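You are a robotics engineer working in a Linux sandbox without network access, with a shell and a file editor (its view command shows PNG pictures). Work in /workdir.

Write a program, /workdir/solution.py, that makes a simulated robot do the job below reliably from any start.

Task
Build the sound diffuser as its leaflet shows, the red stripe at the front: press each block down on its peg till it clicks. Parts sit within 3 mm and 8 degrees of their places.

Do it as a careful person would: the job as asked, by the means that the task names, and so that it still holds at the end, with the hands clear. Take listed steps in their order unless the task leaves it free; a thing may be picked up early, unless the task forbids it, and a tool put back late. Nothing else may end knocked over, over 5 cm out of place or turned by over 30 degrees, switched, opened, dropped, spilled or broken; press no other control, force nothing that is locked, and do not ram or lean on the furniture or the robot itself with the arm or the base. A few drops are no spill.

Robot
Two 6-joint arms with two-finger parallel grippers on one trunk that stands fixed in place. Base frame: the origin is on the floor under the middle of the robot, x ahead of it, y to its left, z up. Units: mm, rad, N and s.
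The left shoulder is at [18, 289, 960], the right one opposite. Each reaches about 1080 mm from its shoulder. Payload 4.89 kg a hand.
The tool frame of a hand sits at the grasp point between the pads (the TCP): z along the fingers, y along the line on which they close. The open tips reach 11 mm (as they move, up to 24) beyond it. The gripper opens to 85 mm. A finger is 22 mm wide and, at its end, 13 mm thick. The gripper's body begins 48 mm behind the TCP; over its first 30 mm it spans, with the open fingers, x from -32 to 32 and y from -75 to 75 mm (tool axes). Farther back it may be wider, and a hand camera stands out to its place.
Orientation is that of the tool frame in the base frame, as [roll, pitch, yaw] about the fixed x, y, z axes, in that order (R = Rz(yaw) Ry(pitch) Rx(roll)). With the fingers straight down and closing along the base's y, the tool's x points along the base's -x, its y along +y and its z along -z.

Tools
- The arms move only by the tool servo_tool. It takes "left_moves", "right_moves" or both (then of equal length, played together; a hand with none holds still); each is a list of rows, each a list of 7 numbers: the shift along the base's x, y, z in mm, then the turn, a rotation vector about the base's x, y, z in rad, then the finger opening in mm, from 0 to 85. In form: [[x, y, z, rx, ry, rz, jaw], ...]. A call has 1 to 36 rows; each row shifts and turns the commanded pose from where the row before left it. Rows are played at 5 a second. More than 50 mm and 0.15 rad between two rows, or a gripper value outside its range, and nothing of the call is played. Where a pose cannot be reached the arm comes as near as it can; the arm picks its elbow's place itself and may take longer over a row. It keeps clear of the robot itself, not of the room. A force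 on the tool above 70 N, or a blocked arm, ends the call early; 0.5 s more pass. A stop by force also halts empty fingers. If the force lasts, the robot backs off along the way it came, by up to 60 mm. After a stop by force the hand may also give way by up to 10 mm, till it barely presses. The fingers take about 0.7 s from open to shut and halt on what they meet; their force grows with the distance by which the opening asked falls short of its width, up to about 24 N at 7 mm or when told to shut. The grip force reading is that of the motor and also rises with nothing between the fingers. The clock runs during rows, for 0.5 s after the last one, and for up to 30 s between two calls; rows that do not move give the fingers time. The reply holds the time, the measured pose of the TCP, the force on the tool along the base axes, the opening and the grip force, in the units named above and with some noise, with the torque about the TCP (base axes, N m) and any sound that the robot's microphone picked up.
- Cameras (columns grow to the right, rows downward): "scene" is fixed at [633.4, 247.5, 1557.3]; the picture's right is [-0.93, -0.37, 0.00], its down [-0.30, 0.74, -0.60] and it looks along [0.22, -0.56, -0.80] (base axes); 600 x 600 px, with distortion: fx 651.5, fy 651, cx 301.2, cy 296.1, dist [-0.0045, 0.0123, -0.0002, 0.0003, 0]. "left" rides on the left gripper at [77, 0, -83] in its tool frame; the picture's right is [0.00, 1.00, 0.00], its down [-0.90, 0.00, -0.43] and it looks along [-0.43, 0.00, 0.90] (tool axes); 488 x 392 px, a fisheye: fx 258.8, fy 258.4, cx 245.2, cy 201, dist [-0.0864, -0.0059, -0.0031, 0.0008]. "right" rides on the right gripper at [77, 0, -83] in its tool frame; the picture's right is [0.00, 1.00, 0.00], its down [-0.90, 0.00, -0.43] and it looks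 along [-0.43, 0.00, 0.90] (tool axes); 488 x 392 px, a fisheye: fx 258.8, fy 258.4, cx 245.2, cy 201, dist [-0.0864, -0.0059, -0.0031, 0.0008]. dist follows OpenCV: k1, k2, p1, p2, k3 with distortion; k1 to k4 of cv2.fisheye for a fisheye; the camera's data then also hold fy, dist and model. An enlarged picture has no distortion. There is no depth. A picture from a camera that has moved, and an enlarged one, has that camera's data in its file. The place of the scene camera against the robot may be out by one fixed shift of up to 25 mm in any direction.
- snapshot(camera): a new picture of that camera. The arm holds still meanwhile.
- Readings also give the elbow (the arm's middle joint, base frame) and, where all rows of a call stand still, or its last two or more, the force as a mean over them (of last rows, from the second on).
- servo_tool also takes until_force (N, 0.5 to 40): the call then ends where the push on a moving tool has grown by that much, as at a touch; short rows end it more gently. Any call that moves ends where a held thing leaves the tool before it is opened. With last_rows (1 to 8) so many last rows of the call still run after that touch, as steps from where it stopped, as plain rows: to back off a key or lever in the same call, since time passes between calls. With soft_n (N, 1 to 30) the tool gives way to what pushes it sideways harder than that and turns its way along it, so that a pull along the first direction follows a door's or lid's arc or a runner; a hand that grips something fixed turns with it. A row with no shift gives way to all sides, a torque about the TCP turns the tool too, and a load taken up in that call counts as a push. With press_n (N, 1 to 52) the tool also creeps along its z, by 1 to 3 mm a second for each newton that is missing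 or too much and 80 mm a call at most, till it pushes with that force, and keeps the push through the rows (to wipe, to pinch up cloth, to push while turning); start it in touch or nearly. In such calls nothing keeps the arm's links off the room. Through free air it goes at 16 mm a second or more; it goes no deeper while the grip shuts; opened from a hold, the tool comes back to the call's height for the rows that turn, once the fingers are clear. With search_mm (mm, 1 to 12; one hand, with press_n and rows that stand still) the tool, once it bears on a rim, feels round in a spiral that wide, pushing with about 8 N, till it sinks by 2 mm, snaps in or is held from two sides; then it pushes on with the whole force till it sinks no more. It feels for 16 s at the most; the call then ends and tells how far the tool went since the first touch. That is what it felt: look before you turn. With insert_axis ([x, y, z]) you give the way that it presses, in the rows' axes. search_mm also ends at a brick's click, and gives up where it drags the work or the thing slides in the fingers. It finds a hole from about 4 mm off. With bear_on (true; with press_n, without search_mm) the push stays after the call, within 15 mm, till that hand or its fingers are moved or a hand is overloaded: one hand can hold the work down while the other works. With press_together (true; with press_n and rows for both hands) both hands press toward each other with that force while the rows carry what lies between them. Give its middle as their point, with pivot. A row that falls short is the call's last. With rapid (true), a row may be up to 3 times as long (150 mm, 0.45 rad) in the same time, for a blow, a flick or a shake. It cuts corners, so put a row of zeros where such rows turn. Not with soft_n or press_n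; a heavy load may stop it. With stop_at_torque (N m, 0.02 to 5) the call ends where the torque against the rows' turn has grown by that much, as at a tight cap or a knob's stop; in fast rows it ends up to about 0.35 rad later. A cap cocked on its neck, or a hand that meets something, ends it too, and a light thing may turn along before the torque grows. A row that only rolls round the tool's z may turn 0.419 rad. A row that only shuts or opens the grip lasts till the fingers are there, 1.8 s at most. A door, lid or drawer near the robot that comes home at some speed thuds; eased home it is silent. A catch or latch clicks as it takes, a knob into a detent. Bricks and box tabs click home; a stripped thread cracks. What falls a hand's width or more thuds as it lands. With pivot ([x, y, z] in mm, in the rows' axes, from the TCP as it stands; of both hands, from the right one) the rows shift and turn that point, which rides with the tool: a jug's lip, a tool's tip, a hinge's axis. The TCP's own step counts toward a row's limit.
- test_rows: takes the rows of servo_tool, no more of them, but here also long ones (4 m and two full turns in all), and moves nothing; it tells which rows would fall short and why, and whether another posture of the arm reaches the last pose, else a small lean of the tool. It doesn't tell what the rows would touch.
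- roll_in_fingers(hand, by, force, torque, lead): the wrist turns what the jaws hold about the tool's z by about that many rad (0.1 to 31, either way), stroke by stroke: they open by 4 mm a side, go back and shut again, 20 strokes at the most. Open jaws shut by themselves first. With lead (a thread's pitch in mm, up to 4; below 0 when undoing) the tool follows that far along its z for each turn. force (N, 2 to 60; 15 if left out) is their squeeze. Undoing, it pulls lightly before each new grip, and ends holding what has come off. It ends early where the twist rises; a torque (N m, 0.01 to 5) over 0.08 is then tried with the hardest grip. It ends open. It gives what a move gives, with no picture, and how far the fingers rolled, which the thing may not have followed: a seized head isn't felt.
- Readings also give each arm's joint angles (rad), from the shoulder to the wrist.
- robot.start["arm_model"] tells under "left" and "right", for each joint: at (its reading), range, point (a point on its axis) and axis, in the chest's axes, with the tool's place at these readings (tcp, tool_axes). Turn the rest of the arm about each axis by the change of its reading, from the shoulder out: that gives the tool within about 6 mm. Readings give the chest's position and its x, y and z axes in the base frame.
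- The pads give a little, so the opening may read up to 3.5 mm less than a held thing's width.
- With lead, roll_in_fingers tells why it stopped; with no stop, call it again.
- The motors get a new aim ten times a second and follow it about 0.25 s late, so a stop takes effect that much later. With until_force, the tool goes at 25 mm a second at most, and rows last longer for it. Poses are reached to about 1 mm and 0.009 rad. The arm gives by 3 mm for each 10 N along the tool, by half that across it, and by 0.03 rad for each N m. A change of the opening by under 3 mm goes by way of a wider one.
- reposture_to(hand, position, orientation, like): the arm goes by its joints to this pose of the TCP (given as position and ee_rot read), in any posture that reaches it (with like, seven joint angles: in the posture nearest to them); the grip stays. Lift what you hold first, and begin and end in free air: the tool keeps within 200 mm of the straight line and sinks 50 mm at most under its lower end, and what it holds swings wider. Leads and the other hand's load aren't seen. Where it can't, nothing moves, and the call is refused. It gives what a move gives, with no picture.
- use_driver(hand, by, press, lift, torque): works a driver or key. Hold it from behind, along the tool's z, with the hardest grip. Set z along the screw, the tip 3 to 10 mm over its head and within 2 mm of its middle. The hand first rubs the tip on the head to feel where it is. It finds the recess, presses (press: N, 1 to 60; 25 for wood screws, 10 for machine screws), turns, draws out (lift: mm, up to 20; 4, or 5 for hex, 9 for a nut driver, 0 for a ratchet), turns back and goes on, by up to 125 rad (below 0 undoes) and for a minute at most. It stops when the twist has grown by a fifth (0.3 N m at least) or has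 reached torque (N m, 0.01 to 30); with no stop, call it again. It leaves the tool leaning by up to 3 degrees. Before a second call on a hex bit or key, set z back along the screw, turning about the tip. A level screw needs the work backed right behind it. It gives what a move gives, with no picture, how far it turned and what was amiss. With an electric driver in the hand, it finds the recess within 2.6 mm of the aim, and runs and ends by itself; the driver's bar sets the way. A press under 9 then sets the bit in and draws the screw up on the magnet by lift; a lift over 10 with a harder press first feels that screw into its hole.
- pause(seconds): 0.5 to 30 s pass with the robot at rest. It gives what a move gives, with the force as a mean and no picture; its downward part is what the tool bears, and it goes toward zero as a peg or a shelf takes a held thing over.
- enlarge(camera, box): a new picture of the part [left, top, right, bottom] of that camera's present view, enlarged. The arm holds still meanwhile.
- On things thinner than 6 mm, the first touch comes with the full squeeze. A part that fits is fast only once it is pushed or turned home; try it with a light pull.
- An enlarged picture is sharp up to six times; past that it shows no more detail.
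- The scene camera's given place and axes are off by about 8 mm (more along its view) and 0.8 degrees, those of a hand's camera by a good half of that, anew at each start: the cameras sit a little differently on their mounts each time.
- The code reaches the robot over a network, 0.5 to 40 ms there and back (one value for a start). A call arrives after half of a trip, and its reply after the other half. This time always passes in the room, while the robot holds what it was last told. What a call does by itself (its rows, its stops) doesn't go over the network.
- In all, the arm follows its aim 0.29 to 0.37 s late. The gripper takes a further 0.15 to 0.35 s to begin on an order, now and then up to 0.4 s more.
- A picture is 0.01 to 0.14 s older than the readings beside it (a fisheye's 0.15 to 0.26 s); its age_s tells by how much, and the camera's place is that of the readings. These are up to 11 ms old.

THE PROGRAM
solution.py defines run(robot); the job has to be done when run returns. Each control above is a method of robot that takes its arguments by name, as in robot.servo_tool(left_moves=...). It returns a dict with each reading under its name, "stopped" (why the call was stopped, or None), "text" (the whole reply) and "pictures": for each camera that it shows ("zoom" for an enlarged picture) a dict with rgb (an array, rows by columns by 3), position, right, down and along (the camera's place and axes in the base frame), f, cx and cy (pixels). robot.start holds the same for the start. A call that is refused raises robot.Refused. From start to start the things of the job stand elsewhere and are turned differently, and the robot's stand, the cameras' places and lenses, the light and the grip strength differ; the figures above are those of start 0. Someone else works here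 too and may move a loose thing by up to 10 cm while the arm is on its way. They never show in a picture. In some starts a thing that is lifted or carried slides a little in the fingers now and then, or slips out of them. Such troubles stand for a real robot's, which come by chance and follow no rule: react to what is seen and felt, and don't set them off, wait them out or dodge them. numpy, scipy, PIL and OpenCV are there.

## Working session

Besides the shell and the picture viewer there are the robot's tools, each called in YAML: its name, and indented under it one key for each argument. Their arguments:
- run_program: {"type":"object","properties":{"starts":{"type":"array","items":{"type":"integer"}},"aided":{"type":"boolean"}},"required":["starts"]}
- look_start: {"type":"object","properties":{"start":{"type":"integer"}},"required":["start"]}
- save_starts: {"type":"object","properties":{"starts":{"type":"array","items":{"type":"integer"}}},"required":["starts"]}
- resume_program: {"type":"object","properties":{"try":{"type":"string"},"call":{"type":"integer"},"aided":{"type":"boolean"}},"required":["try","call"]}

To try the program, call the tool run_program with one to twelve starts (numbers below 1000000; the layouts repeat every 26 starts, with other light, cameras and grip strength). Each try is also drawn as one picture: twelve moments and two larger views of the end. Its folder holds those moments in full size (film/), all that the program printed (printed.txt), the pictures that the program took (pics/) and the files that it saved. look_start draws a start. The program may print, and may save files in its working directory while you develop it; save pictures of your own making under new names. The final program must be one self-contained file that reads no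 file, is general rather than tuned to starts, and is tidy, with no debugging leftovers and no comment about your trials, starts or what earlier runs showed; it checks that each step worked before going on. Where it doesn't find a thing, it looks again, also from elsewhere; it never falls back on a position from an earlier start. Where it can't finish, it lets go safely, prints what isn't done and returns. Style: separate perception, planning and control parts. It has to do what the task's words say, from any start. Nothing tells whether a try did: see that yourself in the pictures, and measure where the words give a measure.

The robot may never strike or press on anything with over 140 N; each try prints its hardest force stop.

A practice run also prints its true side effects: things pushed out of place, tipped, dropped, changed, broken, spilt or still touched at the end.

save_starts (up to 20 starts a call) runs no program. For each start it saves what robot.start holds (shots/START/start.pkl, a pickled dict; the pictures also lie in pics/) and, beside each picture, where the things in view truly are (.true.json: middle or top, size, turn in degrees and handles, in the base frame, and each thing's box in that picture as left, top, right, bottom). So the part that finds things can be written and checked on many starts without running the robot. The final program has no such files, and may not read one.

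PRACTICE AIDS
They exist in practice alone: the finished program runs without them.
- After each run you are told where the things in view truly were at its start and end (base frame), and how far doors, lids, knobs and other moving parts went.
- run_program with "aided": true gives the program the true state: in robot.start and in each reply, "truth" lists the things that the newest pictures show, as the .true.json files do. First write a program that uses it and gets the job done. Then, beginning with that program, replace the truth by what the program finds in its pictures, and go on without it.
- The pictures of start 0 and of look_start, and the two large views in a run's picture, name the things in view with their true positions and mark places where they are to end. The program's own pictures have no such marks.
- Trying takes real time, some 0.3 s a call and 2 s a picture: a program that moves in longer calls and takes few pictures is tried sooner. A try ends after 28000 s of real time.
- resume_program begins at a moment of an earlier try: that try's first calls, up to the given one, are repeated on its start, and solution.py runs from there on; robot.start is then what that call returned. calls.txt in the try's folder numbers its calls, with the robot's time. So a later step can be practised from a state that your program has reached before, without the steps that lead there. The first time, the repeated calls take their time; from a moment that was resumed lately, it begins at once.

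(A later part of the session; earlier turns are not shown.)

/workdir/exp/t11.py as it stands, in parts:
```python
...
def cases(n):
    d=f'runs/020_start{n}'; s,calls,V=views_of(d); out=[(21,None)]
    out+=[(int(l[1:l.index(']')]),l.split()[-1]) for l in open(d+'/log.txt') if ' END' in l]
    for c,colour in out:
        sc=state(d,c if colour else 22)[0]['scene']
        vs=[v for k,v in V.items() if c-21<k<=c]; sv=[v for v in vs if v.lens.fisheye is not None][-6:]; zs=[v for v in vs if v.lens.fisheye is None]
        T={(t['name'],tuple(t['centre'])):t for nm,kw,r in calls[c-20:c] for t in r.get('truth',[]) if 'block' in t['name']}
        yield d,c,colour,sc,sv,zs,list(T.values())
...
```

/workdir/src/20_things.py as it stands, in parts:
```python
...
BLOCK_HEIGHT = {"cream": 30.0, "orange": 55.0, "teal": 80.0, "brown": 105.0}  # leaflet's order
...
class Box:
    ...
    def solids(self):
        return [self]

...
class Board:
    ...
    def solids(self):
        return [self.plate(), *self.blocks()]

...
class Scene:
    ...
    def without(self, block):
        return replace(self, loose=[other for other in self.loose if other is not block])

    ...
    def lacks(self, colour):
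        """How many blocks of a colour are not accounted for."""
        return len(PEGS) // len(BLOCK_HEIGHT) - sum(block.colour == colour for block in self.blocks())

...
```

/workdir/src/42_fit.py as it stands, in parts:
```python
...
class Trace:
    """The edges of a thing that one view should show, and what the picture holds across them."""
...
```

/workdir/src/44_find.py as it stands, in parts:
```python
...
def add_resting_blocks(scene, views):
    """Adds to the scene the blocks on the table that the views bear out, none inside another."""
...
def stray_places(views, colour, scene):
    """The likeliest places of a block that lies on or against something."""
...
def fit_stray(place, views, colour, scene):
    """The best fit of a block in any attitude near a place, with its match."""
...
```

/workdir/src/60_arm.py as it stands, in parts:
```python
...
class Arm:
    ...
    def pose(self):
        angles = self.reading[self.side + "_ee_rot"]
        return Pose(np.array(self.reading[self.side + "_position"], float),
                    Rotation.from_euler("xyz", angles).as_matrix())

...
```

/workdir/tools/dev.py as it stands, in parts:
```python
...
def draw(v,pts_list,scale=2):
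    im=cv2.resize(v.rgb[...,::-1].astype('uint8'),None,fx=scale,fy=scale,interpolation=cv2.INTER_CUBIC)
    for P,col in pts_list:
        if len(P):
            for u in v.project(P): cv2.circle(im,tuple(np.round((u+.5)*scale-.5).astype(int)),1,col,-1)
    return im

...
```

```bash
cd /workdir && cat src/50_plan.py src/60_arm.py
```

```text
# ======================================================================================
# Planning
# ======================================================================================

PAD = np.array([0.0, 0.0, tip_reach(BLOCK_WIDTH) - 10.0])  # the part of the pads that is aimed
PICK_OPENINGS, RELEASE_OPENING = (58.0, 49.0), 45.0
LEANS = (0.0, 0.2, -0.2, 0.35, -0.35, 0.5, -0.5, 0.65, -0.65, 0.8, -0.8, 0.95, -0.95)
SINKS = (11.0, 7.0, 4.0)
LEAST_ROOM, AMPLE_ROOM, HEADROOM, SHYING = 2.0, 7.0, 16.0, 0.8


@lru_cache
def hand_skin(opening):
    """Points on the hand in the tool's frame, and the extra room that each is to be given."""
    closing = Pose(UP * max(tip_reach(BLOCK_WIDTH) - tip_reach(opening), 0.0), np.eye(3))
    parts = [(box.carried_by(closing).skin(6), 0.0) for box in finger_boxes(opening)]
    parts += [(box.skin(10), 3.0) for box in BODY_BOXES] + [(box.skin(14), 7.0) for box in WRIST_BOXES]
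    return (np.vstack([points for points, _ in parts]),
            np.concatenate([np.full(len(points), extra) for points, extra in parts]))


def gap(points, extra, obstacles, limit):
    """The least distance between the points and the obstacles, up to a limit."""
    middle = points.mean(0)
    radius = np.linalg.norm(points - middle, axis=1).max() + np.max(extra)
    for box in obstacles:
        low = points[:, 2] - extra < box.top + limit
        if low.any() and box.distance(middle) < radius + limit:
            limit = min(limit, (box.distance(points[low]) - np.broadcast_to(extra, len(points))[low]).min())
    return limit


def grip_on(block, lean, sink):
    """The tool's pose in a block's frame, with the pads this far under its top."""
    axes = hand_axes(0.0, lean)
    return Pose(UP * (block.half[2] - sink) - axes @ PAD, axes)


@dataclass
class Move:
    """One block's way: how it is held, and the poses in which it is taken and left."""
    block: Block
    grip: Pose
    opening: float
    start: Pose
    goal: Pose
    peg: tuple = None


class Planner:
    """Chooses moves and ways that the arm can reach without touching anything."""

    def __init__(self, kinematics, scene):
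        self.kinematics, self.scene = kinematics, scene

    def room(self, tool, opening, obstacles):
        """How much room the hand and the wrist have at this pose."""
        points, extra = hand_skin(opening)
        points = np.vstack([tool.apply(points), self.kinematics.posture(tool)[2]])
        extra = np.append(extra, [self.kinematics.LINK_RADIUS] * 3)
        over_table = (points[:, 2] - extra).min() - self.scene.board.table
        return gap(points, extra, obstacles, min(over_table, AMPLE_ROOM))

    def aloft(self, tool, load=None):
        """The pose above this one at which the hand, and its load, clear every block."""
        scene = self.scene
        tops = [box.top for box in scene.loose + scene.board.solids()] + [scene.board.table + FEEDER[2]]
        points = hand_skin(BLOCK_WIDTH)[0]
        lowest = tool.apply(np.vstack([points, load.corners()]) if load else points)[:, 2].min()
        return tool.raised(max(max(tops) + HEADROOM - lowest, 0.0))

    def merit(self, tool, opening, obstacles):
        """How good a pose is to work in; None if the arm cannot come down to it freely."""
        if tool.R[2, 2] > -0.5 or not all(self.kinematics.reaches(tool.raised(h), 6.0) for h in (0, 135)):
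            return None
        room = self.room(tool, opening, obstacles)
        roll = abs(self.kinematics.posture(tool)[1])
        return None if room < LEAST_ROOM else -12.0 / room - 0.1 * roll

    def picks(self, block, grip):
        """Merit, pose and opening of every way to take the block with this grip."""
        obstacles = self.scene.obstacles()
        found = [(self.merit(pose @ grip, opening, obstacles), pose, opening)
                 for pose in block.quarter_turns() if abs(pose.R[2, 1]) < 0.45 for opening in PICK_OPENINGS]
        return [option for option in found if option[0] is not None]

    def seats(self, colour, grip):
        """Merit, pose and peg of every way to seat a block that is held with this grip."""
        obstacles = self.scene.obstacles()
        found = [(self.merit(pose @ grip, RELEASE_OPENING, obstacles), pose, peg)
                 for peg in self.scene.open_pegs(colour)
                 for pose in self.scene.board.seat(peg, colour).quarter_turns()]
        return [option for option in found if option[0] is not None]

    def best_move(self, blocks, destinations):
        """The best move of one of the blocks to a destination, or None."""
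        best, best_merit = None, -np.inf
        for lean, sink in itertools.product(LEANS, SINKS):
            bonus = 0.12 * sink - 2.0 * abs(lean)
            if bonus - 24.0 / AMPLE_ROOM < best_merit:
                continue
            grip = grip_on(blocks[0], lean, sink)
            picks = [(*pick, block) for block in blocks for pick in self.picks(block, grip)]
            drops = destinations(grip) if picks else []
            if drops:
                taking, start, opening, block = max(picks, key=lambda option: option[0])
                leaving, goal, peg = max(drops, key=lambda option: option[0])
                if bonus + taking + leaving > best_merit:
                    best, best_merit = Move(block, grip, opening, start, goal, peg), bonus + taking + leaving
        return best

    def free_spots(self):
        """Places on the table within easy reach, the roomiest first."""
        scene = self.scene
        places = [place for place in WORK_AREA[::4, ::4].reshape(-1, 2)
                  if cv2.pointPolygonTest(scene.tabletop, tuple(place), True) > 15]
        points = at_height(np.array(places), scene.board.table + 10)
        room = np.min([box.distance(points) - 0.15 * (box.top - scene.board.table) for box in scene.solids()], 0)
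        far = np.linalg.norm((points - self.kinematics.base)[:, :2], axis=1) - 0.85 * self.kinematics.length
        spots = []
        for index in np.argsort(0.1 * np.maximum(far, 0) - np.minimum(room, 110)):
            if room[index] > 35 and all(np.linalg.norm(points[index] - spot) > 60 for spot in spots):
                spots.append(points[index])
        return [spot - UP * 10 for spot in spots[:5]]

    def set_downs(self, block, grip, spots, tilts=(0.0,)):
        """Merit and pose of every way to leave a held block on one of the spots."""
        obstacles, found = self.scene.obstacles(), []
        for (rank, spot), yaw, tilt in itertools.product(enumerate(spots), np.arange(8) * np.pi / 4, tilts):
            axes = turn_z(yaw) @ turn([0.0, tilt, 0.0])
            placed = block.posed(Pose(spot + UP * (np.abs(axes[2]) @ block.half), axes))
            merit = self.merit(placed.pose @ grip, RELEASE_OPENING, obstacles)
            if merit is not None and gap(placed.skin(20), 0.0, obstacles, 20.0) > 8:
                found.append((merit - 0.3 * rank, placed.pose, None))
        return found

    def seating(self):
        """A move that seats a block of the colour that is due, or None."""
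        colour = self.scene.next_colour()
        blocks = [block for block in self.scene.loose if block.colour == colour]
        return self.best_move(blocks, lambda grip: self.seats(colour, grip)) if blocks else None

    def shifting(self, block):
        """A move that stands the block on a free spot, or None."""
        rest = Planner(self.kinematics, self.scene.without(block))
        spots = self.free_spots()
        return self.best_move([block], lambda grip: rest.set_downs(block, grip, spots))

    def next_move(self):
        """Seats a block if that can be done, else shifts a block so that it can be done later."""
        move = self.seating()
        if move:
            return move
        scene, colour = self.scene, self.scene.next_colour()
        wanted = [block for block in scene.loose if block.colour == colour]
        for block in wanted:
            move = self.shifting(block)
            if move and Planner(self.kinematics, replace(
                    scene, loose=scene.without(block).loose + [block.posed(move.goal)])).seating():
                return move
        crowded = [block.pose.p for block in wanted]
        crowded += [scene.board.seat(peg, colour).pose.p for peg in scene.open_pegs(colour)]
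        others = sorted((block for block in scene.loose if block not in wanted),
                        key=lambda block: block.distance(np.array(crowded)).min())[:5]
        helpful = [block for block in others if Planner(self.kinematics, scene.without(block)).seating()]
        return next(filter(None, map(self.shifting, helpful + others)), None)

    def passage(self, peg):
        """Shifts from a peg's seat that lead a block down to the peg, shying from each neighbour's rim."""
        board, shifts = self.scene.board, []
        for colour, rim in reversed(BLOCK_HEIGHT.items()):
            steps = [np.subtract(peg, other) for other, built in board.built.items() if built == colour]
            steps = [step / np.abs(step).sum() ** 2 for step in steps if np.abs(step).max() == 1]
            if steps:
                rows, columns = np.sum(steps, 0).clip(-1, 1)
                aside = board.pose.R @ [columns, rows, 0.0] * SHYING
                shifts += [aside + UP * (rim + 4), aside + UP * (rim - 3)]
        return shifts + [UP * (PEG_HEIGHT + 4)]

    def way(self, start, end, opening, load=None):
        """Poses that lead up from start, across, and to end, or None."""
        first, last = self.aloft(start, load), self.aloft(end, load)
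        level = max(self.aloft(pose.raised(-500), load).p[2] for pose in (start, end))
        first, last = (pose.raised(max(level - pose.p[2], 0.0)) for pose in (first, last))
        for radius in (np.inf, 820.0, 740.0, 660.0, 580.0):
            stops = [first, self.kinematics.drawn_in(first, radius), self.kinematics.drawn_in(last, radius), last]
            poses = [pose for a, b in zip(stops, stops[1:]) for pose in self.kinematics.line(a, b)]
            if all(self.kinematics.reaches(pose, -6.0) and self.room(pose, opening, self.scene.fixtures) > 0
                   for pose in poses):
                return stops + [end]
        return None


# ======================================================================================
# Control
# ======================================================================================

class Trouble(Exception):
    """A step did not work."""


class Arm:
    """One arm with its gripper, its senses and its camera."""
    MOST_ROWS, SETTLING_ROWS = 36, 2

    def __init__(self, robot, side):
        self.robot, self.side = robot, side
        self.kinematics = Kinematics(robot.start["arm_model"][side], np.array(robot.start["chest position"]))
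        self.reading = robot.start
        self.jaw = min(self.opening, WIDE_OPEN)
        self.aim = self.pose
        self.sounds = []
        picture = robot.start["pictures"][side]
        axes = np.column_stack([picture[key] for key in ("right", "down", "along")])
        self.lens = Lens(picture)
        self.camera = Camera(Pose(CAMERA_PLACE, Rotation.from_matrix(self.pose.R.T @ axes).as_matrix()))

    @property
    def pose(self):
        angles = self.reading[self.side + "_ee_rot"]
        return Pose(np.array(self.reading[self.side + "_position"], float),
                    Rotation.from_euler("xyz", angles).as_matrix())

    @property
    def opening(self):
        return self.reading[self.side + "_opening"]

    @property
    def force(self):
        return np.array(self.reading.get(self.side + "_mean force", self.reading[self.side + "_force"]))

    def holds(self, width):
        return abs(self.opening - width) < 4 and "left the tool" not in (self.reading.get("stopped") or "")

    def heard(self, sound):
        return any(sound in heard for heard in self.sounds)

    def look(self, at=None, masked=True):
        """A view of the hand camera: the whole picture, or enlarged around some points."""
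        if at is None:
            picture = self.robot.snapshot(camera=self.side)["pictures"][self.side]
        else:
            pixels = self.lens.project((self.pose @ self.camera.mount).local(at))
            half = np.clip(np.ptp(pixels, axis=0).max() / 2, 40, 150)
            middle = np.clip((pixels.min(0) + pixels.max(0)) / 2, half, self.lens.size - half)
            box = [int(edge) for edge in (*(middle - half), *(middle + half))]
            picture = self.robot.enlarge(camera=self.side, box=box)["pictures"]["zoom"]
        return View(picture, self.camera, self.pose, finger_boxes(self.opening) + BODY_BOXES if masked else [])

    def play(self, rows, **options):
        """Plays rows; true if nothing stopped them."""
        for first in range(0, len(rows), self.MOST_ROWS):
            moves = [[float(value) for value in row] for row in rows[first:first + self.MOST_ROWS]]
            self.reading = self.robot.servo_tool(**{self.side + "_moves": moves}, **options)
            if self.reading.get("heard"):
                self.sounds.append(str(self.reading["heard"]))
                log("heard", self.reading["heard"])
            if self.reading["stopped"]:
                log("stopped", self.reading["stopped"][:110], self.force)
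                self.aim = self.pose
                return False
        return True

    def follow(self, poses, step=40.0, settle=True, **options):
        """Moves through the poses in straight lines; true if it got to the last one."""
        rows = []
        for goal in poses:
            for pose in self.kinematics.line(self.aim, goal, step):
                rows.append([*(pose.p - self.aim.p), *turn_vector(pose.R @ self.aim.R.T), self.jaw])
                self.aim = pose
        rows = [row for row in rows if any(np.abs(row[:6]) > 1e-6)]
        if settle:
            rows += [[0.0] * 6 + [self.jaw]] * self.SETTLING_ROWS
        return self.play(rows, **options)

    def rise(self, height, step=40.0, **options):
        return self.follow([self.aim.raised(height)], step, **options)

    def home_in(self, goal, tries=4):
        """Takes up what the servo leaves of the way to a pose nearby."""
        for _ in range(tries):
            pose = self.pose
            shift, rotation = goal.p - pose.p, turn_vector(goal.R @ pose.R.T)
            log("   home", shift, rotation * 1e3)
            if np.linalg.norm(shift[:2]) < 0.35 and abs(shift[2]) < 1.0 and np.linalg.norm(rotation) < 0.005:
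                break
            self.follow([Pose(self.aim.p + shift, turn(rotation) @ self.aim.R)])

    def set_jaw(self, opening):
        self.jaw = opening
        self.play([[0.0] * 6 + [opening]] * 3)
```

```bash
cd /workdir && cat src/70_build.py src/90_rec.py; cat tools/dev.py tools/build.sh tools/lg.sh; cat exp/t11.py exp/x5.py
```

```text
LEFT_HAND_AWAY = Pose(np.array([430.0, 400.0, 1080.0]), hand_axes(0.0))
SURVEY_HEIGHT = 1000.0
SURVEY = [(bearing, 720, 0.0, 0.0) for bearing in (-0.1, 0.21, 0.52)]  # bearing, radius, turn, lean
SURVEY += [(bearing, 870, 0.0, 0.35) for bearing in (0.52, 0.21, -0.1)]
CALIBRATION = [(0.0, 0.6, 330), (1.2, 0.0, 280), (0.0, 0.0, 280), (-1.2, 0.0, 280)]  # turn, lean, distance
GUARD_FORCE, PRESS_FORCE = 8.0, 13.0
MOST_MOVES = 40


class Builder:
    """Does the job step by step, and checks each step."""

    def __init__(self, robot):
        self.robot, self.arm = robot, Arm(robot, "right")
        self.kinematics = self.arm.kinematics
        self.scene = self.planner = None
        self.load = None  # the block in the hand, in the tool's frame

    @property
    def held(self):
        return self.load.posed(self.arm.pose @ self.load.pose)

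    # ---- moving and looking

    def move(self, poses, step=40.0, **options):
        """Moves through the poses; true if nothing stopped the hand."""
        free = self.arm.follow(poses, step, **options)
        if self.load and not self.arm.holds(BLOCK_WIDTH):
            self.load = None
            raise Trouble("a block slipped out of the fingers")
        return free

    def go(self, pose):
        way = self.planner.way(self.arm.aim, pose, self.arm.jaw, self.load) if self.planner else [pose]
        if way is None:
            raise Trouble("no free way for the arm")
        if not self.move(way):
            raise Trouble("stopped on the way")

    def survey(self, stations):
        views = []
        for bearing, radius, turned, lean in stations:
            pose = Pose(self.kinematics.polar(bearing, radius, SURVEY_HEIGHT), hand_axes(bearing + turned, lean))
            self.go(pose)
            views.append(self.arm.look())
        return views

    def look_at(self, points, turned, lean, distance):
        """An enlarged view of the points from this side and distance."""
        middle = points.mean(0)
        bearing = self.kinematics.bearing(middle)
        axes = hand_axes(bearing + turned, lean)
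        pose = Pose(middle - axes @ (unit(np.array([-0.22, 0.0, 1.0])) * distance + CAMERA_PLACE), axes)
        while not self.kinematics.reaches(pose):
            pose = pose.shifted(-10 * turn_z(bearing)[:, 0])
        self.go(pose)
        return self.arm.look(points)

    def get_ready(self):
        Arm(self.robot, "left").follow([LEFT_HAND_AWAY], settle=False)
        views = self.survey(SURVEY)
        self.arm.camera.table_paint = table_paint(views)
        board = find_board(views, find_table(views), {})
        close = [self.look_at(board.plate().corners(12), *station) for station in CALIBRATION]
        board = calibrate(board, close, views, [])
        log("board", board.pose.p, np.degrees(board.pose.yaw), self.arm.camera.mount.p, Match.of(board, close, []))
        scene = Scene(board)
        scene.loose = choose_blocks(find_standing(views, board.table, scene.solids()), scene, views)
        leaflet = find_leaflet(views, board.table, scene.solids())
        feeder = find_feeder(views, board.table, scene.solids())
        scene.pattern = read_pattern(leaflet, views, scene.solids())
        scene.fixtures = leaflet.solids() + ([feeder.with_label()] if feeder else [])
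        footprints = [box.corners()[:, :2] for box in scene.loose + [board.plate()] + ([feeder] if feeder else [])]
        scene.tabletop = cv2.convexHull(np.vstack(footprints).astype(np.float32))
        self.scene, self.planner = scene, Planner(self.kinematics, scene)
        log("found", len(scene.loose), feeder and feeder.pose.p, leaflet.pose.p, scene.pattern and "pattern")

    def take_stock(self):
        scene = self.scene
        if not self.load:
            self.arm.jaw = WIDE_OPEN
        views = self.survey(SURVEY)
        scene.board = find_board(views, scene.board.table, scene.board.built) or scene.board
        scene.loose = []
        scene.loose = choose_blocks(find_standing(views, scene.board.table, scene.solids()), scene, views)
        log("stock", len(scene.loose), len(scene.board.built), scene.board.pose.p)
        if len(scene.loose) + len(scene.board.built) + bool(self.load) < 12:
            raise RuntimeError("missing")

    def check_load(self):
        """Measures how the block sits in the fingers."""
        held, match = track_held(self.held, self.arm.look(self.held.corners(7), masked=False), self.scene.solids())
        change = self.held.pose.inverse() @ held.pose
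        log("  held", change.p, turn_vector(change.R) * 1e3, match)
        if match.sight < 30:
            return
        if match.edges < 0.6:
            raise Trouble("a block does not sit in the fingers as it should")
        self.load = held.posed(self.arm.pose.inverse() @ held.pose)

    def check_board(self, reach):
        scene = self.scene
        board, match = track(scene.board, [self.arm.look()], [self.held, *scene.loose], reach, reach / 100)
        log("  board", board.pose.p - scene.board.pose.p, "%.1f" % (wrap(board.pose.yaw - scene.board.pose.yaw) * 1e3), match)
        if match.edges < 0.55:
            raise Trouble("the board is not where it was")
        scene.board = board

    # ---- handling blocks

    def take(self, move):
        arm, scene = self.arm, self.scene
        arm.jaw = move.opening
        self.go(self.planner.aloft(move.start @ move.grip))
        view = arm.look()
        block, match = track(move.block.posed(move.start), [view], scene.without(move.block).solids())
        log("take", block.colour, block.pose.p, block.pose.p - move.start.p, match, "lean %.2f" % np.arctan2(move.grip.R[0, 2], -move.grip.R[2, 2]), move.opening, move.peg)
        log("  others", [m for m in (Match.of(b, [view], scene.without(b).solids()) for b in scene.without(move.block).loose) if m.sight > 20])
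        if match.edges < 0.55 or match.paint < 0.5:
            raise Trouble("a block is not where it was")
        tool = block.pose @ move.grip
        arm.home_in(Pose(np.append(tool.p[:2], arm.pose.p[2]), tool.R), 1)
        if not arm.rise(tool.p[2] - arm.pose.p[2], 5.0, until_force=GUARD_FORCE):
            raise Trouble("met something on the way down to a block")
        arm.home_in(tool, 2)
        arm.set_jaw(0.0)
        if not arm.holds(BLOCK_WIDTH):
            raise Trouble("the fingers did not close on a block")
        scene.loose = scene.without(move.block).loose
        self.load = block.posed(arm.pose.inverse() @ block.pose)
        self.check_load()

    def height_over(self, tool):
        return self.arm.pose.p[2] - tool.p[2]

    def thread(self, seated, passage):
        """Lowers the block between its neighbours and onto its peg; true if it went on."""
        arm = self.arm
        arm.home_in(seated.shifted(passage[0]))
        offset = arm.aim.p - seated.p - passage[0]
        poses = [Pose(seated.p + offset + shift, arm.aim.R) for shift in passage[1:]]
        if poses:
            if not self.move(poses, 3.0, until_force=PRESS_FORCE):
                log("  rim", arm.pose.p - seated.p, arm.force)
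                return False
            log("  passed", arm.pose.p - seated.p, turn_vector(arm.pose.R @ seated.R.T) * 1e3, arm.force)
        for _ in range(3):
            free = self.move([arm.aim.raised(5.0 - self.height_over(seated))], 1.2, until_force=PRESS_FORCE)
            log("  peg", free, arm.pose.p - seated.p, turn_vector(arm.pose.R @ seated.R.T) * 1e3, arm.force)
            if self.height_over(seated) < 8.0:
                return True
            if not free:
                break
            self.move([arm.aim.raised(7.0), arm.aim.shifted(arm.force * [0.25, 0.25, 0.0] + UP * 7.0)], 5.0)
        return False

    def press(self, seated):
        """Presses the block down; true if it clicked."""
        for force in (PRESS_FORCE, 1.6 * PRESS_FORCE):
            if not self.arm.heard("snap"):
                self.move([self.arm.aim.raised(-0.5 * force - self.height_over(seated))], 1.2, until_force=force)
                log("  press", self.arm.pose.p - seated.p, self.arm.force)
        return self.arm.heard("snap")

    def seat(self, move):
        arm, scene = self.arm, self.scene
        on_board = scene.board.pose.inverse() @ move.goal

        def seated():
            return scene.board.pose @ on_board @ self.load.pose.inverse()

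        self.go(self.planner.aloft(seated(), self.load))
        self.check_load()
        self.check_board(8.0)
        for _ in range(4):
            passage = self.planner.passage(move.peg)
            above = seated().raised(passage[0][2] + 4)
            height = max(arm.aim.p[2], above.p[2])
            if not self.move([arm.aim.raised(height - arm.aim.p[2]), above.raised(height - above.p[2]), above], 10.0):
                raise Trouble("met something over the board")
            self.check_load()
            self.check_board(5.0)
            arm.sounds.clear()
            if self.thread(seated(), self.planner.passage(move.peg)) and self.press(seated()):
                scene.board.built[move.peg] = self.load.colour
                return self.let_go()
        raise Trouble("a block does not click")

    def let_go(self):
        self.arm.set_jaw(RELEASE_OPENING)
        self.load = None
        self.arm.rise(25.0, 8.0, settle=False)

    def set_down(self, move):
        arm = self.arm
        self.go(self.planner.aloft(move.goal @ self.load.pose.inverse(), self.load))
        self.check_load()
        tool = move.goal @ self.load.pose.inverse()
        self.move([tool.raised(self.height_over(tool)), tool.raised(6.0)], 5.0, until_force=GUARD_FORCE)
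        self.move([arm.aim.raised(-10.0)], 1.2, settle=False, until_force=3.0)
        self.scene.loose.append(self.load.posed(move.goal))
        self.let_go()

    def build(self):
        self.get_ready()
        for _ in range(MOST_MOVES):
            if not self.scene.next_colour():
                break
            move = self.planner.next_move()
            if move is None:
                print("no move")
                break
            try:
                self.take(move)
                self.seat(move) if move.peg else self.set_down(move)
            except Trouble as trouble:
                print(len(self.scene.board.built), trouble)
                log("TROUBLE", trouble)
                if self.load:
                    self.arm.look()
                    break
                try:
                    self.take_stock()
                except RuntimeError:
                    break
        print("built", len(self.scene.board.built))
        if not self.load:
            self.survey(SURVEY[1:2])


def run(robot):
    Builder(robot).build()


import pickle as _pickle, time as _time, traceback as _tb, sys as _sys, types as _types, os as _os
_mod = _types.ModuleType("sol"); _sys.modules["sol"] = _mod
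for _n, _c in list(globals().items()):
    if isinstance(_c, type) and _c.__module__ == __name__:
        _c.__module__ = "sol"; setattr(_mod, _n, _c)
Match.__repr__ = lambda m: "M(%.2f %.2f %d)" % (m.edges, m.paint, m.sight)
_B, _LOG, _REC, _STATES = [None], [], [None], {}
_init = Builder.__init__


def _init2(self, robot):
    _init(self, robot); _B[0] = self


Builder.__init__ = _init2


def _state():
    b = _B[0]
    if b is not None:
        _STATES[len(_REC[0].calls)] = _pickle.dumps(({k: v for k, v in b.__dict__.items() if k not in ("robot", "arm")},
                                                     {k: v for k, v in b.arm.__dict__.items() if k not in ("robot", "reading")}))


class _Recorder:
    def __init__(self, robot):
        self._robot, self.start, self.Refused, self.calls = robot, robot.start, robot.Refused, []

    def __getattr__(self, name):
        def call(**kw):
            try:
                reply = getattr(self._robot, name)(**kw)
            except self.Refused as e:
                self.calls.append((name, kw, str(e)))
                raise
            self.calls.append((name, kw, reply))
            _state()
            return reply
        return call


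def resumed(robot, folder, call):
    start, calls = _pickle.load(open("/workdir/runs/%s/rec.pkl" % folder, "rb"))
    own, arm = _pickle.loads(_pickle.load(open("/workdir/runs/%s/states.pkl" % folder, "rb"))[call])
    robot.start, robot.calls = start, calls[:call]
    b = Builder(robot)
    b.__dict__.update(own); b.arm.__dict__.update(arm)
    b.arm.reading = [r for _, _, r in calls[:call] if not isinstance(r, str) and "right_position" in r][-1]
    return b


def log(*a):
    _LOG.append("[%d] " % (len(_REC[0].calls) if _REC[0] else 0) + " ".join(str(x) for x in a))


_run = run


def run(robot):
    np.set_printoptions(suppress=True, precision=2, linewidth=200)
    rec = _REC[0] = _Recorder(robot)
    t0, c0 = _time.time(), _time.process_time()
    try:
        globals().get("experiment", _run)(rec)
    except Exception:
        log(_tb.format_exc())
        raise
    finally:
        log("real %.0f cpu %.0f" % (_time.time() - t0, _time.process_time() - c0))
        _pickle.dump((rec.start, rec.calls), open("rec.pkl", "wb"))
        _pickle.dump(_STATES, open("states.pkl", "wb"))
        open("log.txt", "w").write("\n".join(_LOG) + "\n")
import sys,glob,pickle,time,numpy as np,cv2,os
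sys.path.insert(0,'/workdir/tools')
from mont import mont
np.set_printoptions(suppress=True,precision=2,linewidth=200)
def log(*a): pass
for f in sorted(glob.glob('/workdir/src/[1-8]*.py')): exec(compile(open(f).read(),f,'exec'),globals())
def tool_of(r,side='right'): return Pose(np.array(r[side+'_position'],float),Rotation.from_euler('xyz',r[side+'_ee_rot']).as_matrix())
def load(d):
    s,calls=pickle.load(open(d+'/rec.pkl','rb')); last=s
    pic=s['pictures']['right']; A=np.c_[pic['right'],pic['down'],pic['along']]
    cam=Camera(Pose(CAMERA_PLACE,Rotation.from_matrix(tool_of(s).R.T@A).as_matrix())); V=[]
    for i,(n,kw,r) in enumerate(calls):
        if isinstance(r,str): continue
        if 'right_position' in r: last=r
        if n in('snapshot','enlarge') and kw['camera']=='right':
            v=View(list(r['pictures'].values())[0],cam,tool_of(last),finger_boxes(last['right_opening'])+BODY_BOXES); v.call=i+1; v.truth=r.get('truth'); V.append(v)
    return s,calls,cam,V
def true_things(s,calls=()):
    T={}
    for t in s['truth']+[t for c in calls[-1:] for t in c[2].get('truth',[]) if 'leaflet' in t['name']]: T[(t['name'],tuple(t['centre']))]=t
    T=list(T.values()); b=[t for t in T if 'board' in t['name']][0]
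    board=Board(flat_pose(*b['centre'][:2],758,np.radians(b['yaw'])))
    blocks=[Block.at(t['name'].split()[0],flat_pose(*t['centre'][:2],740+t['size'][2]/2,np.radians(t['yaw']))) for t in T if 'block' in t['name']]
    return board,blocks,T
def draw(v,pts_list,scale=2):
    im=cv2.resize(v.rgb[...,::-1].astype('uint8'),None,fx=scale,fy=scale,interpolation=cv2.INTER_CUBIC)
    for P,col in pts_list:
        if len(P):
            for u in v.project(P): cv2.circle(im,tuple(np.round((u+.5)*scale-.5).astype(int)),1,col,-1)
    return im

Match.__repr__=lambda m:'M(%.2f %.2f %d)'%(m.edges,m.paint,m.sight)
def calibrated(d):
    s,calls,cam,V=load(d); p,R,cam.table_paint,bp,bR=pickle.load(open(d+'/cal.pkl','rb')); cam.mount=Pose(p,R)
    return s,calls,cam,V,Board(Pose(bp,bR))

PATTERN=dict(zip(PEGS,[{'c':'cream','t':'teal','o':'orange','b':'brown'}[c] for c in 'ctobobcttcbo']))
def true_scene(n):
    import json
    s=pickle.load(open(f'/workdir/shots/{n}/start.pkl','rb'))
    s['truth']=[t for f in glob.glob(f'/workdir/shots/{n}/pics/*.true.json') for t in json.load(open(f))['things']]
    b,blocks,T=true_things(s); fx=[]; s['T']=T
    for t in T:
        if t['name']=='diffuser leaflet': fx+=Leaflet(flat_pose(*t['centre'][:2],740,np.radians(t['yaw']))@flat_pose(127,-96.5,0,0)).solids()
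        if 'feeder' in t['name']: fx.append(Feeder(flat_pose(*t['centre'],0),FEEDER/2).with_label())
    if len(fx)==1: fx+=Leaflet(flat_pose(max(max(k.pose.p[0] for k in blocks)+45,b.plate().corners()[:,0].max()+30),b.pose.p[1]-110,740,-np.pi/2)).solids()
    hull=cv2.convexHull(np.vstack([k.corners()[:,:2] for k in blocks+[b.plate(),fx[0]]]).astype('f'))
    return Kinematics(s['arm_model']['right'],np.array(s['chest position'])),Scene(b,blocks,fx,PATTERN,hull)
import types
_mod=types.ModuleType('sol'); sys.modules['sol']=_mod
for _n,_c in list(globals().items()):
    if isinstance(_c,type): setattr(_mod,_n,_c)
def state(d,call): return pickle.loads(pickle.load(open(d+'/states.pkl','rb'))[call])
def views_of(d):
    s,calls,cam,V=load(d); c=state(d,len(calls))[1]['camera']; cam.mount,cam.table_paint=c.mount,c.table_paint
    return s,calls,{v.call:v for v in V}
#!/bin/bash
cd /workdir; cat src/[1-8]*.py src/90_rec.py $1 > solution.py; python3 -c "import ast;ast.parse(open('solution.py').read())"; cat src/[1-8]*.py | wc -l
#!/bin/bash
# usage: lg.sh folder [pattern]
grep -v "^\[[0-9]*\]     [a-z]* \[" runs/$1/log.txt | grep -v "   home\|stopped stopped in row [0-9]* (right hand): the force on the tool changed" | grep -E "${2:-.}" | cut -c1-${3:-150}
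exec(open('/workdir/tools/dev.py').read())
import re
def cases(n):
    d=f'runs/020_start{n}'; s,calls,V=views_of(d); out=[(21,None)]
    out+=[(int(l[1:l.index(']')]),l.split()[-1]) for l in open(d+'/log.txt') if ' END' in l]
    for c,colour in out:
        sc=state(d,c if colour else 22)[0]['scene']
        vs=[v for k,v in V.items() if c-21<k<=c]; sv=[v for v in vs if v.lens.fisheye is not None][-6:]; zs=[v for v in vs if v.lens.fisheye is None]
        T={(t['name'],tuple(t['centre'])):t for nm,kw,r in calls[c-20:c] for t in r.get('truth',[]) if 'block' in t['name']}
        yield d,c,colour,sc,sv,zs,list(T.values())
if __name__=='__main__':
  LOG=[]
  def log(*a): LOG.append(a)
  for n in map(int,sys.argv[1:]):
    for d,c,colour,sc,sv,zs,T in cases(n):
        sc.loose=[]; LOG.clear(); t0=time.time(); add_resting_blocks(sc,sv); t1=time.time()
        print(n,c,colour,'found',len(sc.blocks()),'%.0fs'%(t1-t0),'worst',min((a[-1] for a in LOG if a[-1].sure),key=lambda m:m.merit),'rejected',[(a[1],a[-1]) for a in LOG if not a[-1].sure][:4])
        for b in sc.loose:
            t=min((t for t in T if t['name'].startswith(b.colour)),key=lambda t:np.linalg.norm(b.pose.p-t['centre'])); e=np.linalg.norm(b.pose.p-t['centre'])
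            f=lambda x:'-' if x is None else '%.2f'%x
            o=sc.without(b).solids()
            dd=[f(socket_depth(k,vv,o)) for vv in (sv,zs) for k in (b,b.flipped())]
            if e>3.5 or t.get('tilt',0)>5 or not b.upright or (dd[1]!='-' and float(dd[1])>.08): print('     ',b.colour,b.pose.p,'err %.1f'%e,'tilt',t.get('tilt',0),'R22 %.0f'%b.pose.R[2,2],dd)
def experiment(robot):
    b=Builder(robot); b.get_ready(); arm=b.arm; scene=b.scene
    rng=np.random.default_rng(int(abs(scene.board.pose.p[0])*100))
    for k in range(rng.choice([0,2,4])):
        try:
            move=b.planner.next_move(); b.take(move); b.seat(move) if move.peg else b.set_down(move)
        except Trouble as t:
            log('TROUBLE',t); b.take_stock()
    colours=list(rng.permutation(['cream','orange','teal','brown']))
    for n,colour in enumerate(colours[:3]):
        blocks=[k for k in scene.loose if k.colour==colour]
        if not blocks: continue
        move=b.planner.best_move(blocks,lambda grip:[(0,blocks[0].pose,None)])
        try: b.take(move)
        except Trouble as t:
            log('TROUBLE',t); arm.set_jaw(58); b.load=None; arm.rise(100); continue
        top=b.planner.aloft(arm.aim,b.load); arm.follow([top])
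        goal=scene.board.pose.apply(np.array([rng.uniform(-60,60),rng.uniform(-40,50),0]))
        if n==1: goal=top.p+(goal-top.p)*rng.uniform(.3,.6)
        if n==2: goal=top.p+(goal-top.p)*rng.uniform(.05,.2)
        d=(goal-top.p)*[1,1,0]; m=max(int(np.linalg.norm(d)/35),1)+1
        rows=[[*(d/m),0,0,0,0.0 if i<m-2 else 50.] for i in range(m)]+[[0,0,0,0,0,0,85.]]*5
        arm.play(rows); arm.aim=arm.pose; arm.jaw=85.; b.load=None; log('DROP',colour,arm.pose.p)
        truth=[t for t in arm.look() and robot.calls[-1][2]['truth'] if t['name'].startswith(colour)]
        known=[k.pose.p for k in scene.loose+scene.board.blocks()]
        truth=[t for t in truth if min(np.linalg.norm(np.array(t['centre'])-p) for p in known)>6]
        log('TRUTH',truth)
        b.survey(SURVEY)
        if truth:
            box=Box(Pose(np.array(truth[0]['centre']),np.eye(3)),np.full(3,50.))
            for st in [(0.0,0.55,260),(1.4,0.35,240),(0.0,-0.15,240),(-1.4,0.35,240)]:
                try: b.look_at(box.corners(),*st)
                except Trouble as t: log('LOOK',t)
        log('END',colour)
```

```bash
cd /workdir && ls runs | tr '\n' ' ' | cut -c1-3000; echo; ls runs/020_start6; grep -h "END\|TRUTH" runs/020_start*/log.txt | cut -c1-200
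```

```text
002_start1 005_start2 006_start14 007_start2 008_start2 009_start2 010_start2 011_start2 012_start2 013_start0 013_start10 013_start14 013_start2 013_start21 013_start24 013_start4 013_start7 014_start0 014_start14 014_start2 014_start7 015_start2 016_start14 016_start2 016_start4 017_start4 018_start0 018_start14 018_start2 018_start21 018_start4 018_start7 019_start2 020_start1 020_start3 020_start5 020_start6 020_start8 020_start9 

calls.txt
film
film.png
log.txt
pics
printed.txt
rec.pkl
solution.py
states.pkl
[31] TRUTH [{'name': 'brown diffuser block', 'centre': [890.0, -284.0, 760.0], 'size': [40.0, 40.0, 105.0], 'yaw': 169.0, 'tilt': 90, 'foot_top_z': [740.0, 780.0]}]
[51] END brown
[62] TRUTH [{'name': 'cream diffuser block', 'centre': [709.0, -76.0, 760.0], 'size': [40.0, 40.0, 30.0], 'yaw': -178.0, 'tilt': 90, 'foot_top_z': [740.0, 780.0]}]
[82] END cream
[93] TRUTH [{'name': 'teal diffuser block', 'centre': [766.0, -395.0, 780.0], 'size': [40.0, 40.0, 80.0], 'yaw': 108.0, 'tilt': 0, 'foot_top_z': [740.0, 820.0]}, {'name': 'teal mailer front wall', 'ce
[113] END teal
[76] TRUTH [{'name': 'cream diffuser block', 'centre': [699.0, -192.0, 755.0], 'size': [40.0, 40.0, 30.0], 'yaw': 106.0, 'tilt': 180, 'foot_top_z': [740.0, 770.0]}]
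[96] END cream
[107] TRUTH [{'name': 'brown diffuser block', 'centre': [929.0, -410.0, 760.0], 'size': [40.0, 40.0, 105.0], 'yaw': -148.0, 'tilt': 90, 'foot_top_z': [740.0, 780.0]}]
[127] END brown
[138] TRUTH [{'name': 'teal diffuser block', 'centre': [817.0, -448.0, 780.0], 'size': [40.0, 40.0, 80.0], 'yaw': -110.0, 'tilt': 0, 'foot_top_z': [740.0, 820.0]}, {'name': 'teal mailer front wall', '
[158] END teal
[140] TRUTH [{'name': 'orange diffuser block', 'centre': [811.0, -317.0, 760.0], 'size': [40.0, 40.0, 55.0], 'yaw': -15.0, 'tilt': 90, 'foot_top_z': [740.0, 780.0]}]
[160] END orange
[171] TRUTH [{'name': 'brown diffuser block', 'centre': [901.0, -425.0, 760.0], 'size': [40.0, 40.0, 105.0], 'yaw': 102.0, 'tilt': 90, 'foot_top_z': [740.0, 780.0]}]
[191] END brown
[94] TRUTH [{'name': 'teal diffuser block', 'centre': [1026.0, -370.0, 776.0], 'size': [40.0, 40.0, 80.0], 'yaw': 165.0, 'tilt': 119, 'foot_top_z': [739.0, 813.0]}]
[114] END teal
[125] TRUTH [{'name': 'orange diffuser block', 'centre': [740.0, -481.0, 760.0], 'size': [40.0, 40.0, 55.0], 'yaw': 78.0, 'tilt': 90, 'foot_top_z': [740.0, 780.0]}]
[145] END orange
[32] TRUTH [{'name': 'teal diffuser block', 'centre': [794.0, -438.0, 760.0], 'size': [40.0, 40.0, 80.0], 'yaw': -154.0, 'tilt': 90, 'foot_top_z': [740.0, 780.0]}, {'name': 'teal mailer front wall', '
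[52] END teal
[63] TRUTH [{'name': 'orange diffuser block', 'centre': [679.0, -461.0, 767.0], 'size': [40.0, 40.0, 55.0], 'yaw': -147.0, 'tilt': 180, 'foot_top_z': [740.0, 795.0]}]
[83] END orange
[94] TRUTH [{'name': 'brown diffuser block', 'centre': [972.0, -417.0, 760.0], 'size': [40.0, 40.0, 105.0], 'yaw': -151.0, 'tilt': 90, 'foot_top_z': [740.0, 780.0]}]
[114] END brown
[32] TRUTH [{'name': 'orange diffuser block', 'centre': [670.0, -196.0, 786.0], 'size': [40.0, 40.0, 55.0], 'yaw': -133.0, 'tilt': 90, 'foot_top_z': [758.0, 814.0]}]
[52] END orange
[63] TRUTH [{'name': 'brown diffuser block', 'centre': [718.0, -413.0, 760.0], 'size': [40.0, 40.0, 105.0], 'yaw': -14.0, 'tilt': 90, 'foot_top_z': [740.0, 780.0]}]
[83] END brown
[93] TRUTH [{'name': 'teal diffuser block', 'centre': [764.0, -361.0, 760.0], 'size': [40.0, 40.0, 80.0], 'yaw': 168.0, 'tilt': 90, 'foot_top_z': [740.0, 780.0]}, {'name': 'teal mailer front wall', 'c
[113] END teal
```

View /workdir/start0/pics/000_scene.png

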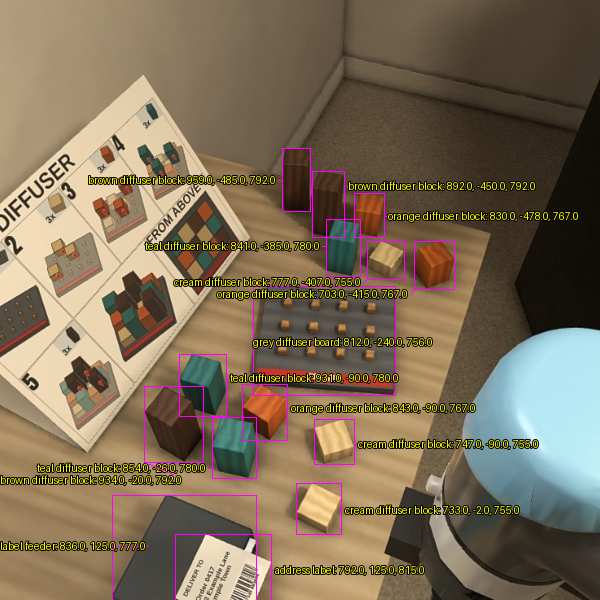

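```bash
cd /workdir && cat > exp/t12.py <<'EOF'
exec(open('/workdir/exp/t11.py').read().split("if __name__")[0])
def log(*a): pass
for n,cc,colour in ((6,114,'teal'),(9,52,'orange')):
    for d,c,col,sc,sv,zs,T in cases(n):
        if c!=cc: continue
        sc.loose=[]; add_resting_blocks(sc,sv)
        print(n,[(k,sc.lacks(k)) for k in BLOCK_HEIGHT])
        t=[t for t in T if t['name'].startswith(colour) and t.get('tilt',0)>5][0]; print(t)
        t0=time.time(); places=stray_places(sv,colour,sc); print(places,time.time()-t0)
        for name,vs in (('survey',sv),('zoom',zs),('both',sv+zs)):
            t0=time.time(); b,m=fit_stray(places[0],vs,colour,sc); print(name,len(vs),b.pose.p,b.pose.R[:,2],m,'%.0fs'%(time.time()-t0))
        ims=[draw(v,[(Trace(v,b,sc.solids()).points,(0,255,0))],1) for v in zs]
        cv2.imwrite(f'view/stray{n}.png',np.hstack([cv2.resize(i,(400,400)) for i in ims]))
EOF
python3 exp/t12.py
```

```text
6 [('cream', 0), ('orange', 1), ('teal', 1), ('brown', 0)]
{'name': 'teal diffuser block', 'centre': [1026.0, -370.0, 776.0], 'size': [40.0, 40.0, 80.0], 'yaw': 165.0, 'tilt': 119, 'foot_top_z': [739.0, 813.0]}
[array([1014.  , -366.  ,  744.74]), array([960.  , 294.  , 744.74]), array([708.  , 294.  , 744.74])] 3.0090646743774414
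survey 6 [1025.25 -369.97  779.2 ] [ 0.84 -0.24  0.49] M(0.97 0.78 588) 6s
zoom 4 [1026.41 -369.68  776.88] [ 0.85 -0.23  0.48] M(0.89 0.66 543) 6s
both 10 [1026.43 -369.79  777.06] [ 0.85 -0.23  0.48] M(0.92 0.69 1131) 9s
9 [('cream', 0), ('orange', 1), ('teal', 0), ('brown', 0)]
{'name': 'orange diffuser block', 'centre': [670.0, -196.0, 786.0], 'size': [40.0, 40.0, 55.0], 'yaw': -133.0, 'tilt': 90, 'foot_top_z': [758.0, 814.0]}
[array([ 666.  , -198.  ,  803.95]), array([ 648.  , -162.  ,  743.95]), array([762.  , -78.  , 809.95])] 3.0465590953826904
survey 6 [ 670.29 -194.69  787.03] [-0.73  0.69 -0.  ] M(0.96 0.85 340) 6s
zoom 4 [ 670.52 -194.95  785.89] [ 0.73 -0.68  0.  ] M(0.88 1.00 455) 6s
both 10 [ 670.5  -194.94  785.99] [-0.73  0.68 -0.  ] M(0.91 0.93 801) 9s
```

```bash
cd /workdir && cat > exp/t13.py <<'EOF'
exec(open('/workdir/exp/t11.py').read().split("if __name__")[0])
def log(*a): print(*a)
for d,c,col,sc,sv,zs,T in cases(6):
    if c!=114: continue
    print(sc.board.built)
    sc.loose=[]; add_resting_blocks(sc,sv)
    for t in T:
        if t['name'].startswith('orange'): print(t)
    ims=[draw(v,[(Trace(v,b,sc.without(b).solids()).points,(0,255,0)) for b in sc.loose],1) for v in sv]
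    cv2.imwrite('view/a.png',np.vstack([np.hstack(ims[:3]),np.hstack(ims[3:])]))
EOF
python3 exp/t13.py; tools/lg.sh 020_start6 | head -60
```

```text
{(2, 1): 'cream'}
    teal [848.19 -76.1  781.74] 1 M(0.98 1.00 668)
    cream [ 691.64 -177.24  756.74] 1 M(0.93 0.98 276)
    orange [ 888.26 -551.6   769.24] 1 M(0.94 0.96 447)
    cream [690.9  -82.63 756.74] 1 M(0.91 0.98 261)
    orange [ 739.59 -466.94  769.24] 1 M(0.97 0.90 305)
    brown [ 924.   -459.54  794.24] 1 M(0.90 0.94 762)
    teal [ 791.61 -545.46  781.74] 1 M(0.93 0.89 333)
    brown [940.53 -30.53 794.24] 1 M(0.95 0.82 502)
    brown [ 964.29 -533.38  794.24] 1 M(0.91 0.85 540)
    cream [1189.14 -489.06  761.74] 0 M(0.66 0.93 43)
    cream [1123.97 -183.28  761.74] 0 M(0.50 0.93 116)
    teal [1039.8  -380.84  761.74] 0 M(0.62 0.86 442)
    cream [1035.16 -471.3   756.74] 1 M(0.64 0.81 279)
    cream [1072.83 -327.84  756.74] 1 M(0.53 0.85 236)
    orange [ 755.66 -143.63  769.24] 1 M(0.59 0.74 481)
    brown [1115.48 -290.76  794.24] 1 M(0.53 0.50 247)
{'name': 'orange diffuser block', 'centre': [740.0, -467.0, 767.0], 'size': [40.0, 40.0, 55.0], 'yaw': -99.0, 'tilt': 0, 'foot_top_z': [740.0, 795.0]}
{'name': 'orange diffuser block', 'centre': [756.0, -138.0, 767.0], 'size': [40.0, 40.0, 55.0], 'yaw': -90.0, 'tilt': 0, 'foot_top_z': [740.0, 795.0]}
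{'name': 'orange diffuser block', 'centre': [889.0, -552.0, 767.0], 'size': [40.0, 40.0, 55.0], 'yaw': -89.0, 'tilt': 0, 'foot_top_z': [740.0, 795.0]}
[21] board [ 807.03 -312.25  759.74] 172.78711037691235 [ 75.69   3.42 -83.93] M(0.88 0.96 1756)
[21] found 10 [833.55  75.58 779.24] [1039.2  -408.04  741.74] pattern
[23] take cream [ 768.99 -532.91  756.74] [0.19 0.48 0.  ] M(0.96 0.99 78) lean 0.00 58.0 (2, 1)
[23]   others [M(0.93 1.00 112), M(1.00 0.90 48), M(0.98 1.00 89), M(0.92 0.95 159), M(0.96 0.86 151)]
[29]   held [ 0.41 -0.09  0.79] [ -4.15 -13.85   1.18] M(0.82 0.88 59)
[31]   held [-0.2  -0.1  -7.43] [-12.59  14.85  -1.4 ] M(0.84 1.00 59)
[32]   board [-0.04 -0.03  0.  ] -0.9 M(0.90 0.89 362)
[34]   held [-0.11  0.01  0.18] [-0.57 -9.43  0.6 ] M(0.98 1.00 59)
[35]   board [0.3  0.36 0.  ] 0.6 M(0.94 0.88 312)
[40]   peg True [0.21 0.49 5.14] [-3.73 -2.99 -3.85] [-0.3  -0.44 -0.36]
[41] heard snap
[41]   press [0.01 0.49 1.04] [ 0.  -0.1  1.5]
[45] take orange [ 955.55 -256.18  769.24] [ 0.43 -0.2   0.  ] M(1.00 1.00 94) lean 0.20 58.0 None
[45]   others [M(0.86 1.00 83), M(0.94 0.67 49), M(1.00 1.00 24), M(0.96 0.99 104), M(0.94 0.67 150), M(0.76 0.69 127), M(0.98 1.00 47)]
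[51]   held [-0.48  1.25  0.66] [-2.11 -0.19  0.15] M(0.99 1.00 75)
[53]   held [-0.06  0.05  0.12] [-0.09  1.63  1.4 ] M(1.00 1.00 75)
[59] take teal [ 833.45 -455.72  781.74] [0.22 0.   0.  ] M(1.00 1.00 112) lean 0.00 58.0 None
[59]   others [M(0.90 1.00 81), M(0.96 1.00 48), M(0.98 1.00 91), M(0.95 0.84 91), M(0.87 0.76 118), M(0.76 0.57 51), M(1.00 0.70 44)]
[65]   held [-0.01  0.26  1.  ] [-3.62 -0.9   8.66] M(0.99 1.00 93)
[67]   held [ 0.02 -0.01 -0.04] [ 0.98 -0.03 -1.47] M(1.00 1.00 93)
[73] take teal [ 924.28 -138.07  781.74] [ 0.57 -0.12  0.  ] M(1.00 1.00 112) lean 0.20 58.0 None
[73]   others [M(0.95 0.87 111), M(1.00 0.74 111), M(0.86 0.96 174), M(0.85 0.97 174), M(0.97 0.95 98), M(1.00 1.00 21)]
[77]   held [-0.27  0.34  0.85] [ 3.42  1.26 -2.78] M(1.00 1.00 91)
[79]   held [ 0.04 -0.   -0.04] [ 0.11 -3.03  1.29] M(1.00 1.00 91)
[85] take teal [ 828.47 -462.43  781.74] [ 0.47 -0.43  0.  ] M(1.00 1.00 112) lean 0.00 58.0 None
[85]   others [M(0.84 1.00 45), M(1.00 0.98 48), M(0.96 1.00 56), M(0.97 0.86 92), M(0.79 0.84 63), M(0.87 0.75 31), M(1.00 0.87 29), M(0.92 1.00 150)
[91]   held [-0.09  0.08  0.63] [ 0.82 -0.14 -2.82] M(1.00 1.00 92)
[93] DROP teal [ 849.  -325.6  944. ]
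[94] TRUTH [{'name': 'teal diffuser block', 'centre': [1026.0, -370.0, 776.0], 'size': [40.0, 40.0, 80.0], 'yaw': 165.0, 'tilt': 119, 'foot_top_z': [7
[114] END teal
[116] take orange [ 739.71 -466.74  769.24] [0.01 0.24 0.  ] M(1.00 0.99 94) lean 0.00 58.0 None
[116]   others [M(0.94 1.00 54), M(0.99 1.00 22), M(1.00 0.56 52), M(1.00 0.98 59), M(0.86 1.00 74)]
[122]   held [0.16 0.19 0.64] [ 1.92 -3.53 -0.99] M(1.00 1.00 75)
[124] DROP orange [ 757.  -398.2  920.2]
[125] TRUTH [{'name': 'orange diffuser block', 'centre': [740.0, -481.0, 760.0], 'size': [40.0, 40.0, 55.0], 'yaw': 78.0, 'tilt': 90, 'foot_top_z': [7
[145] END orange
[145] real 363 cpu 43
```

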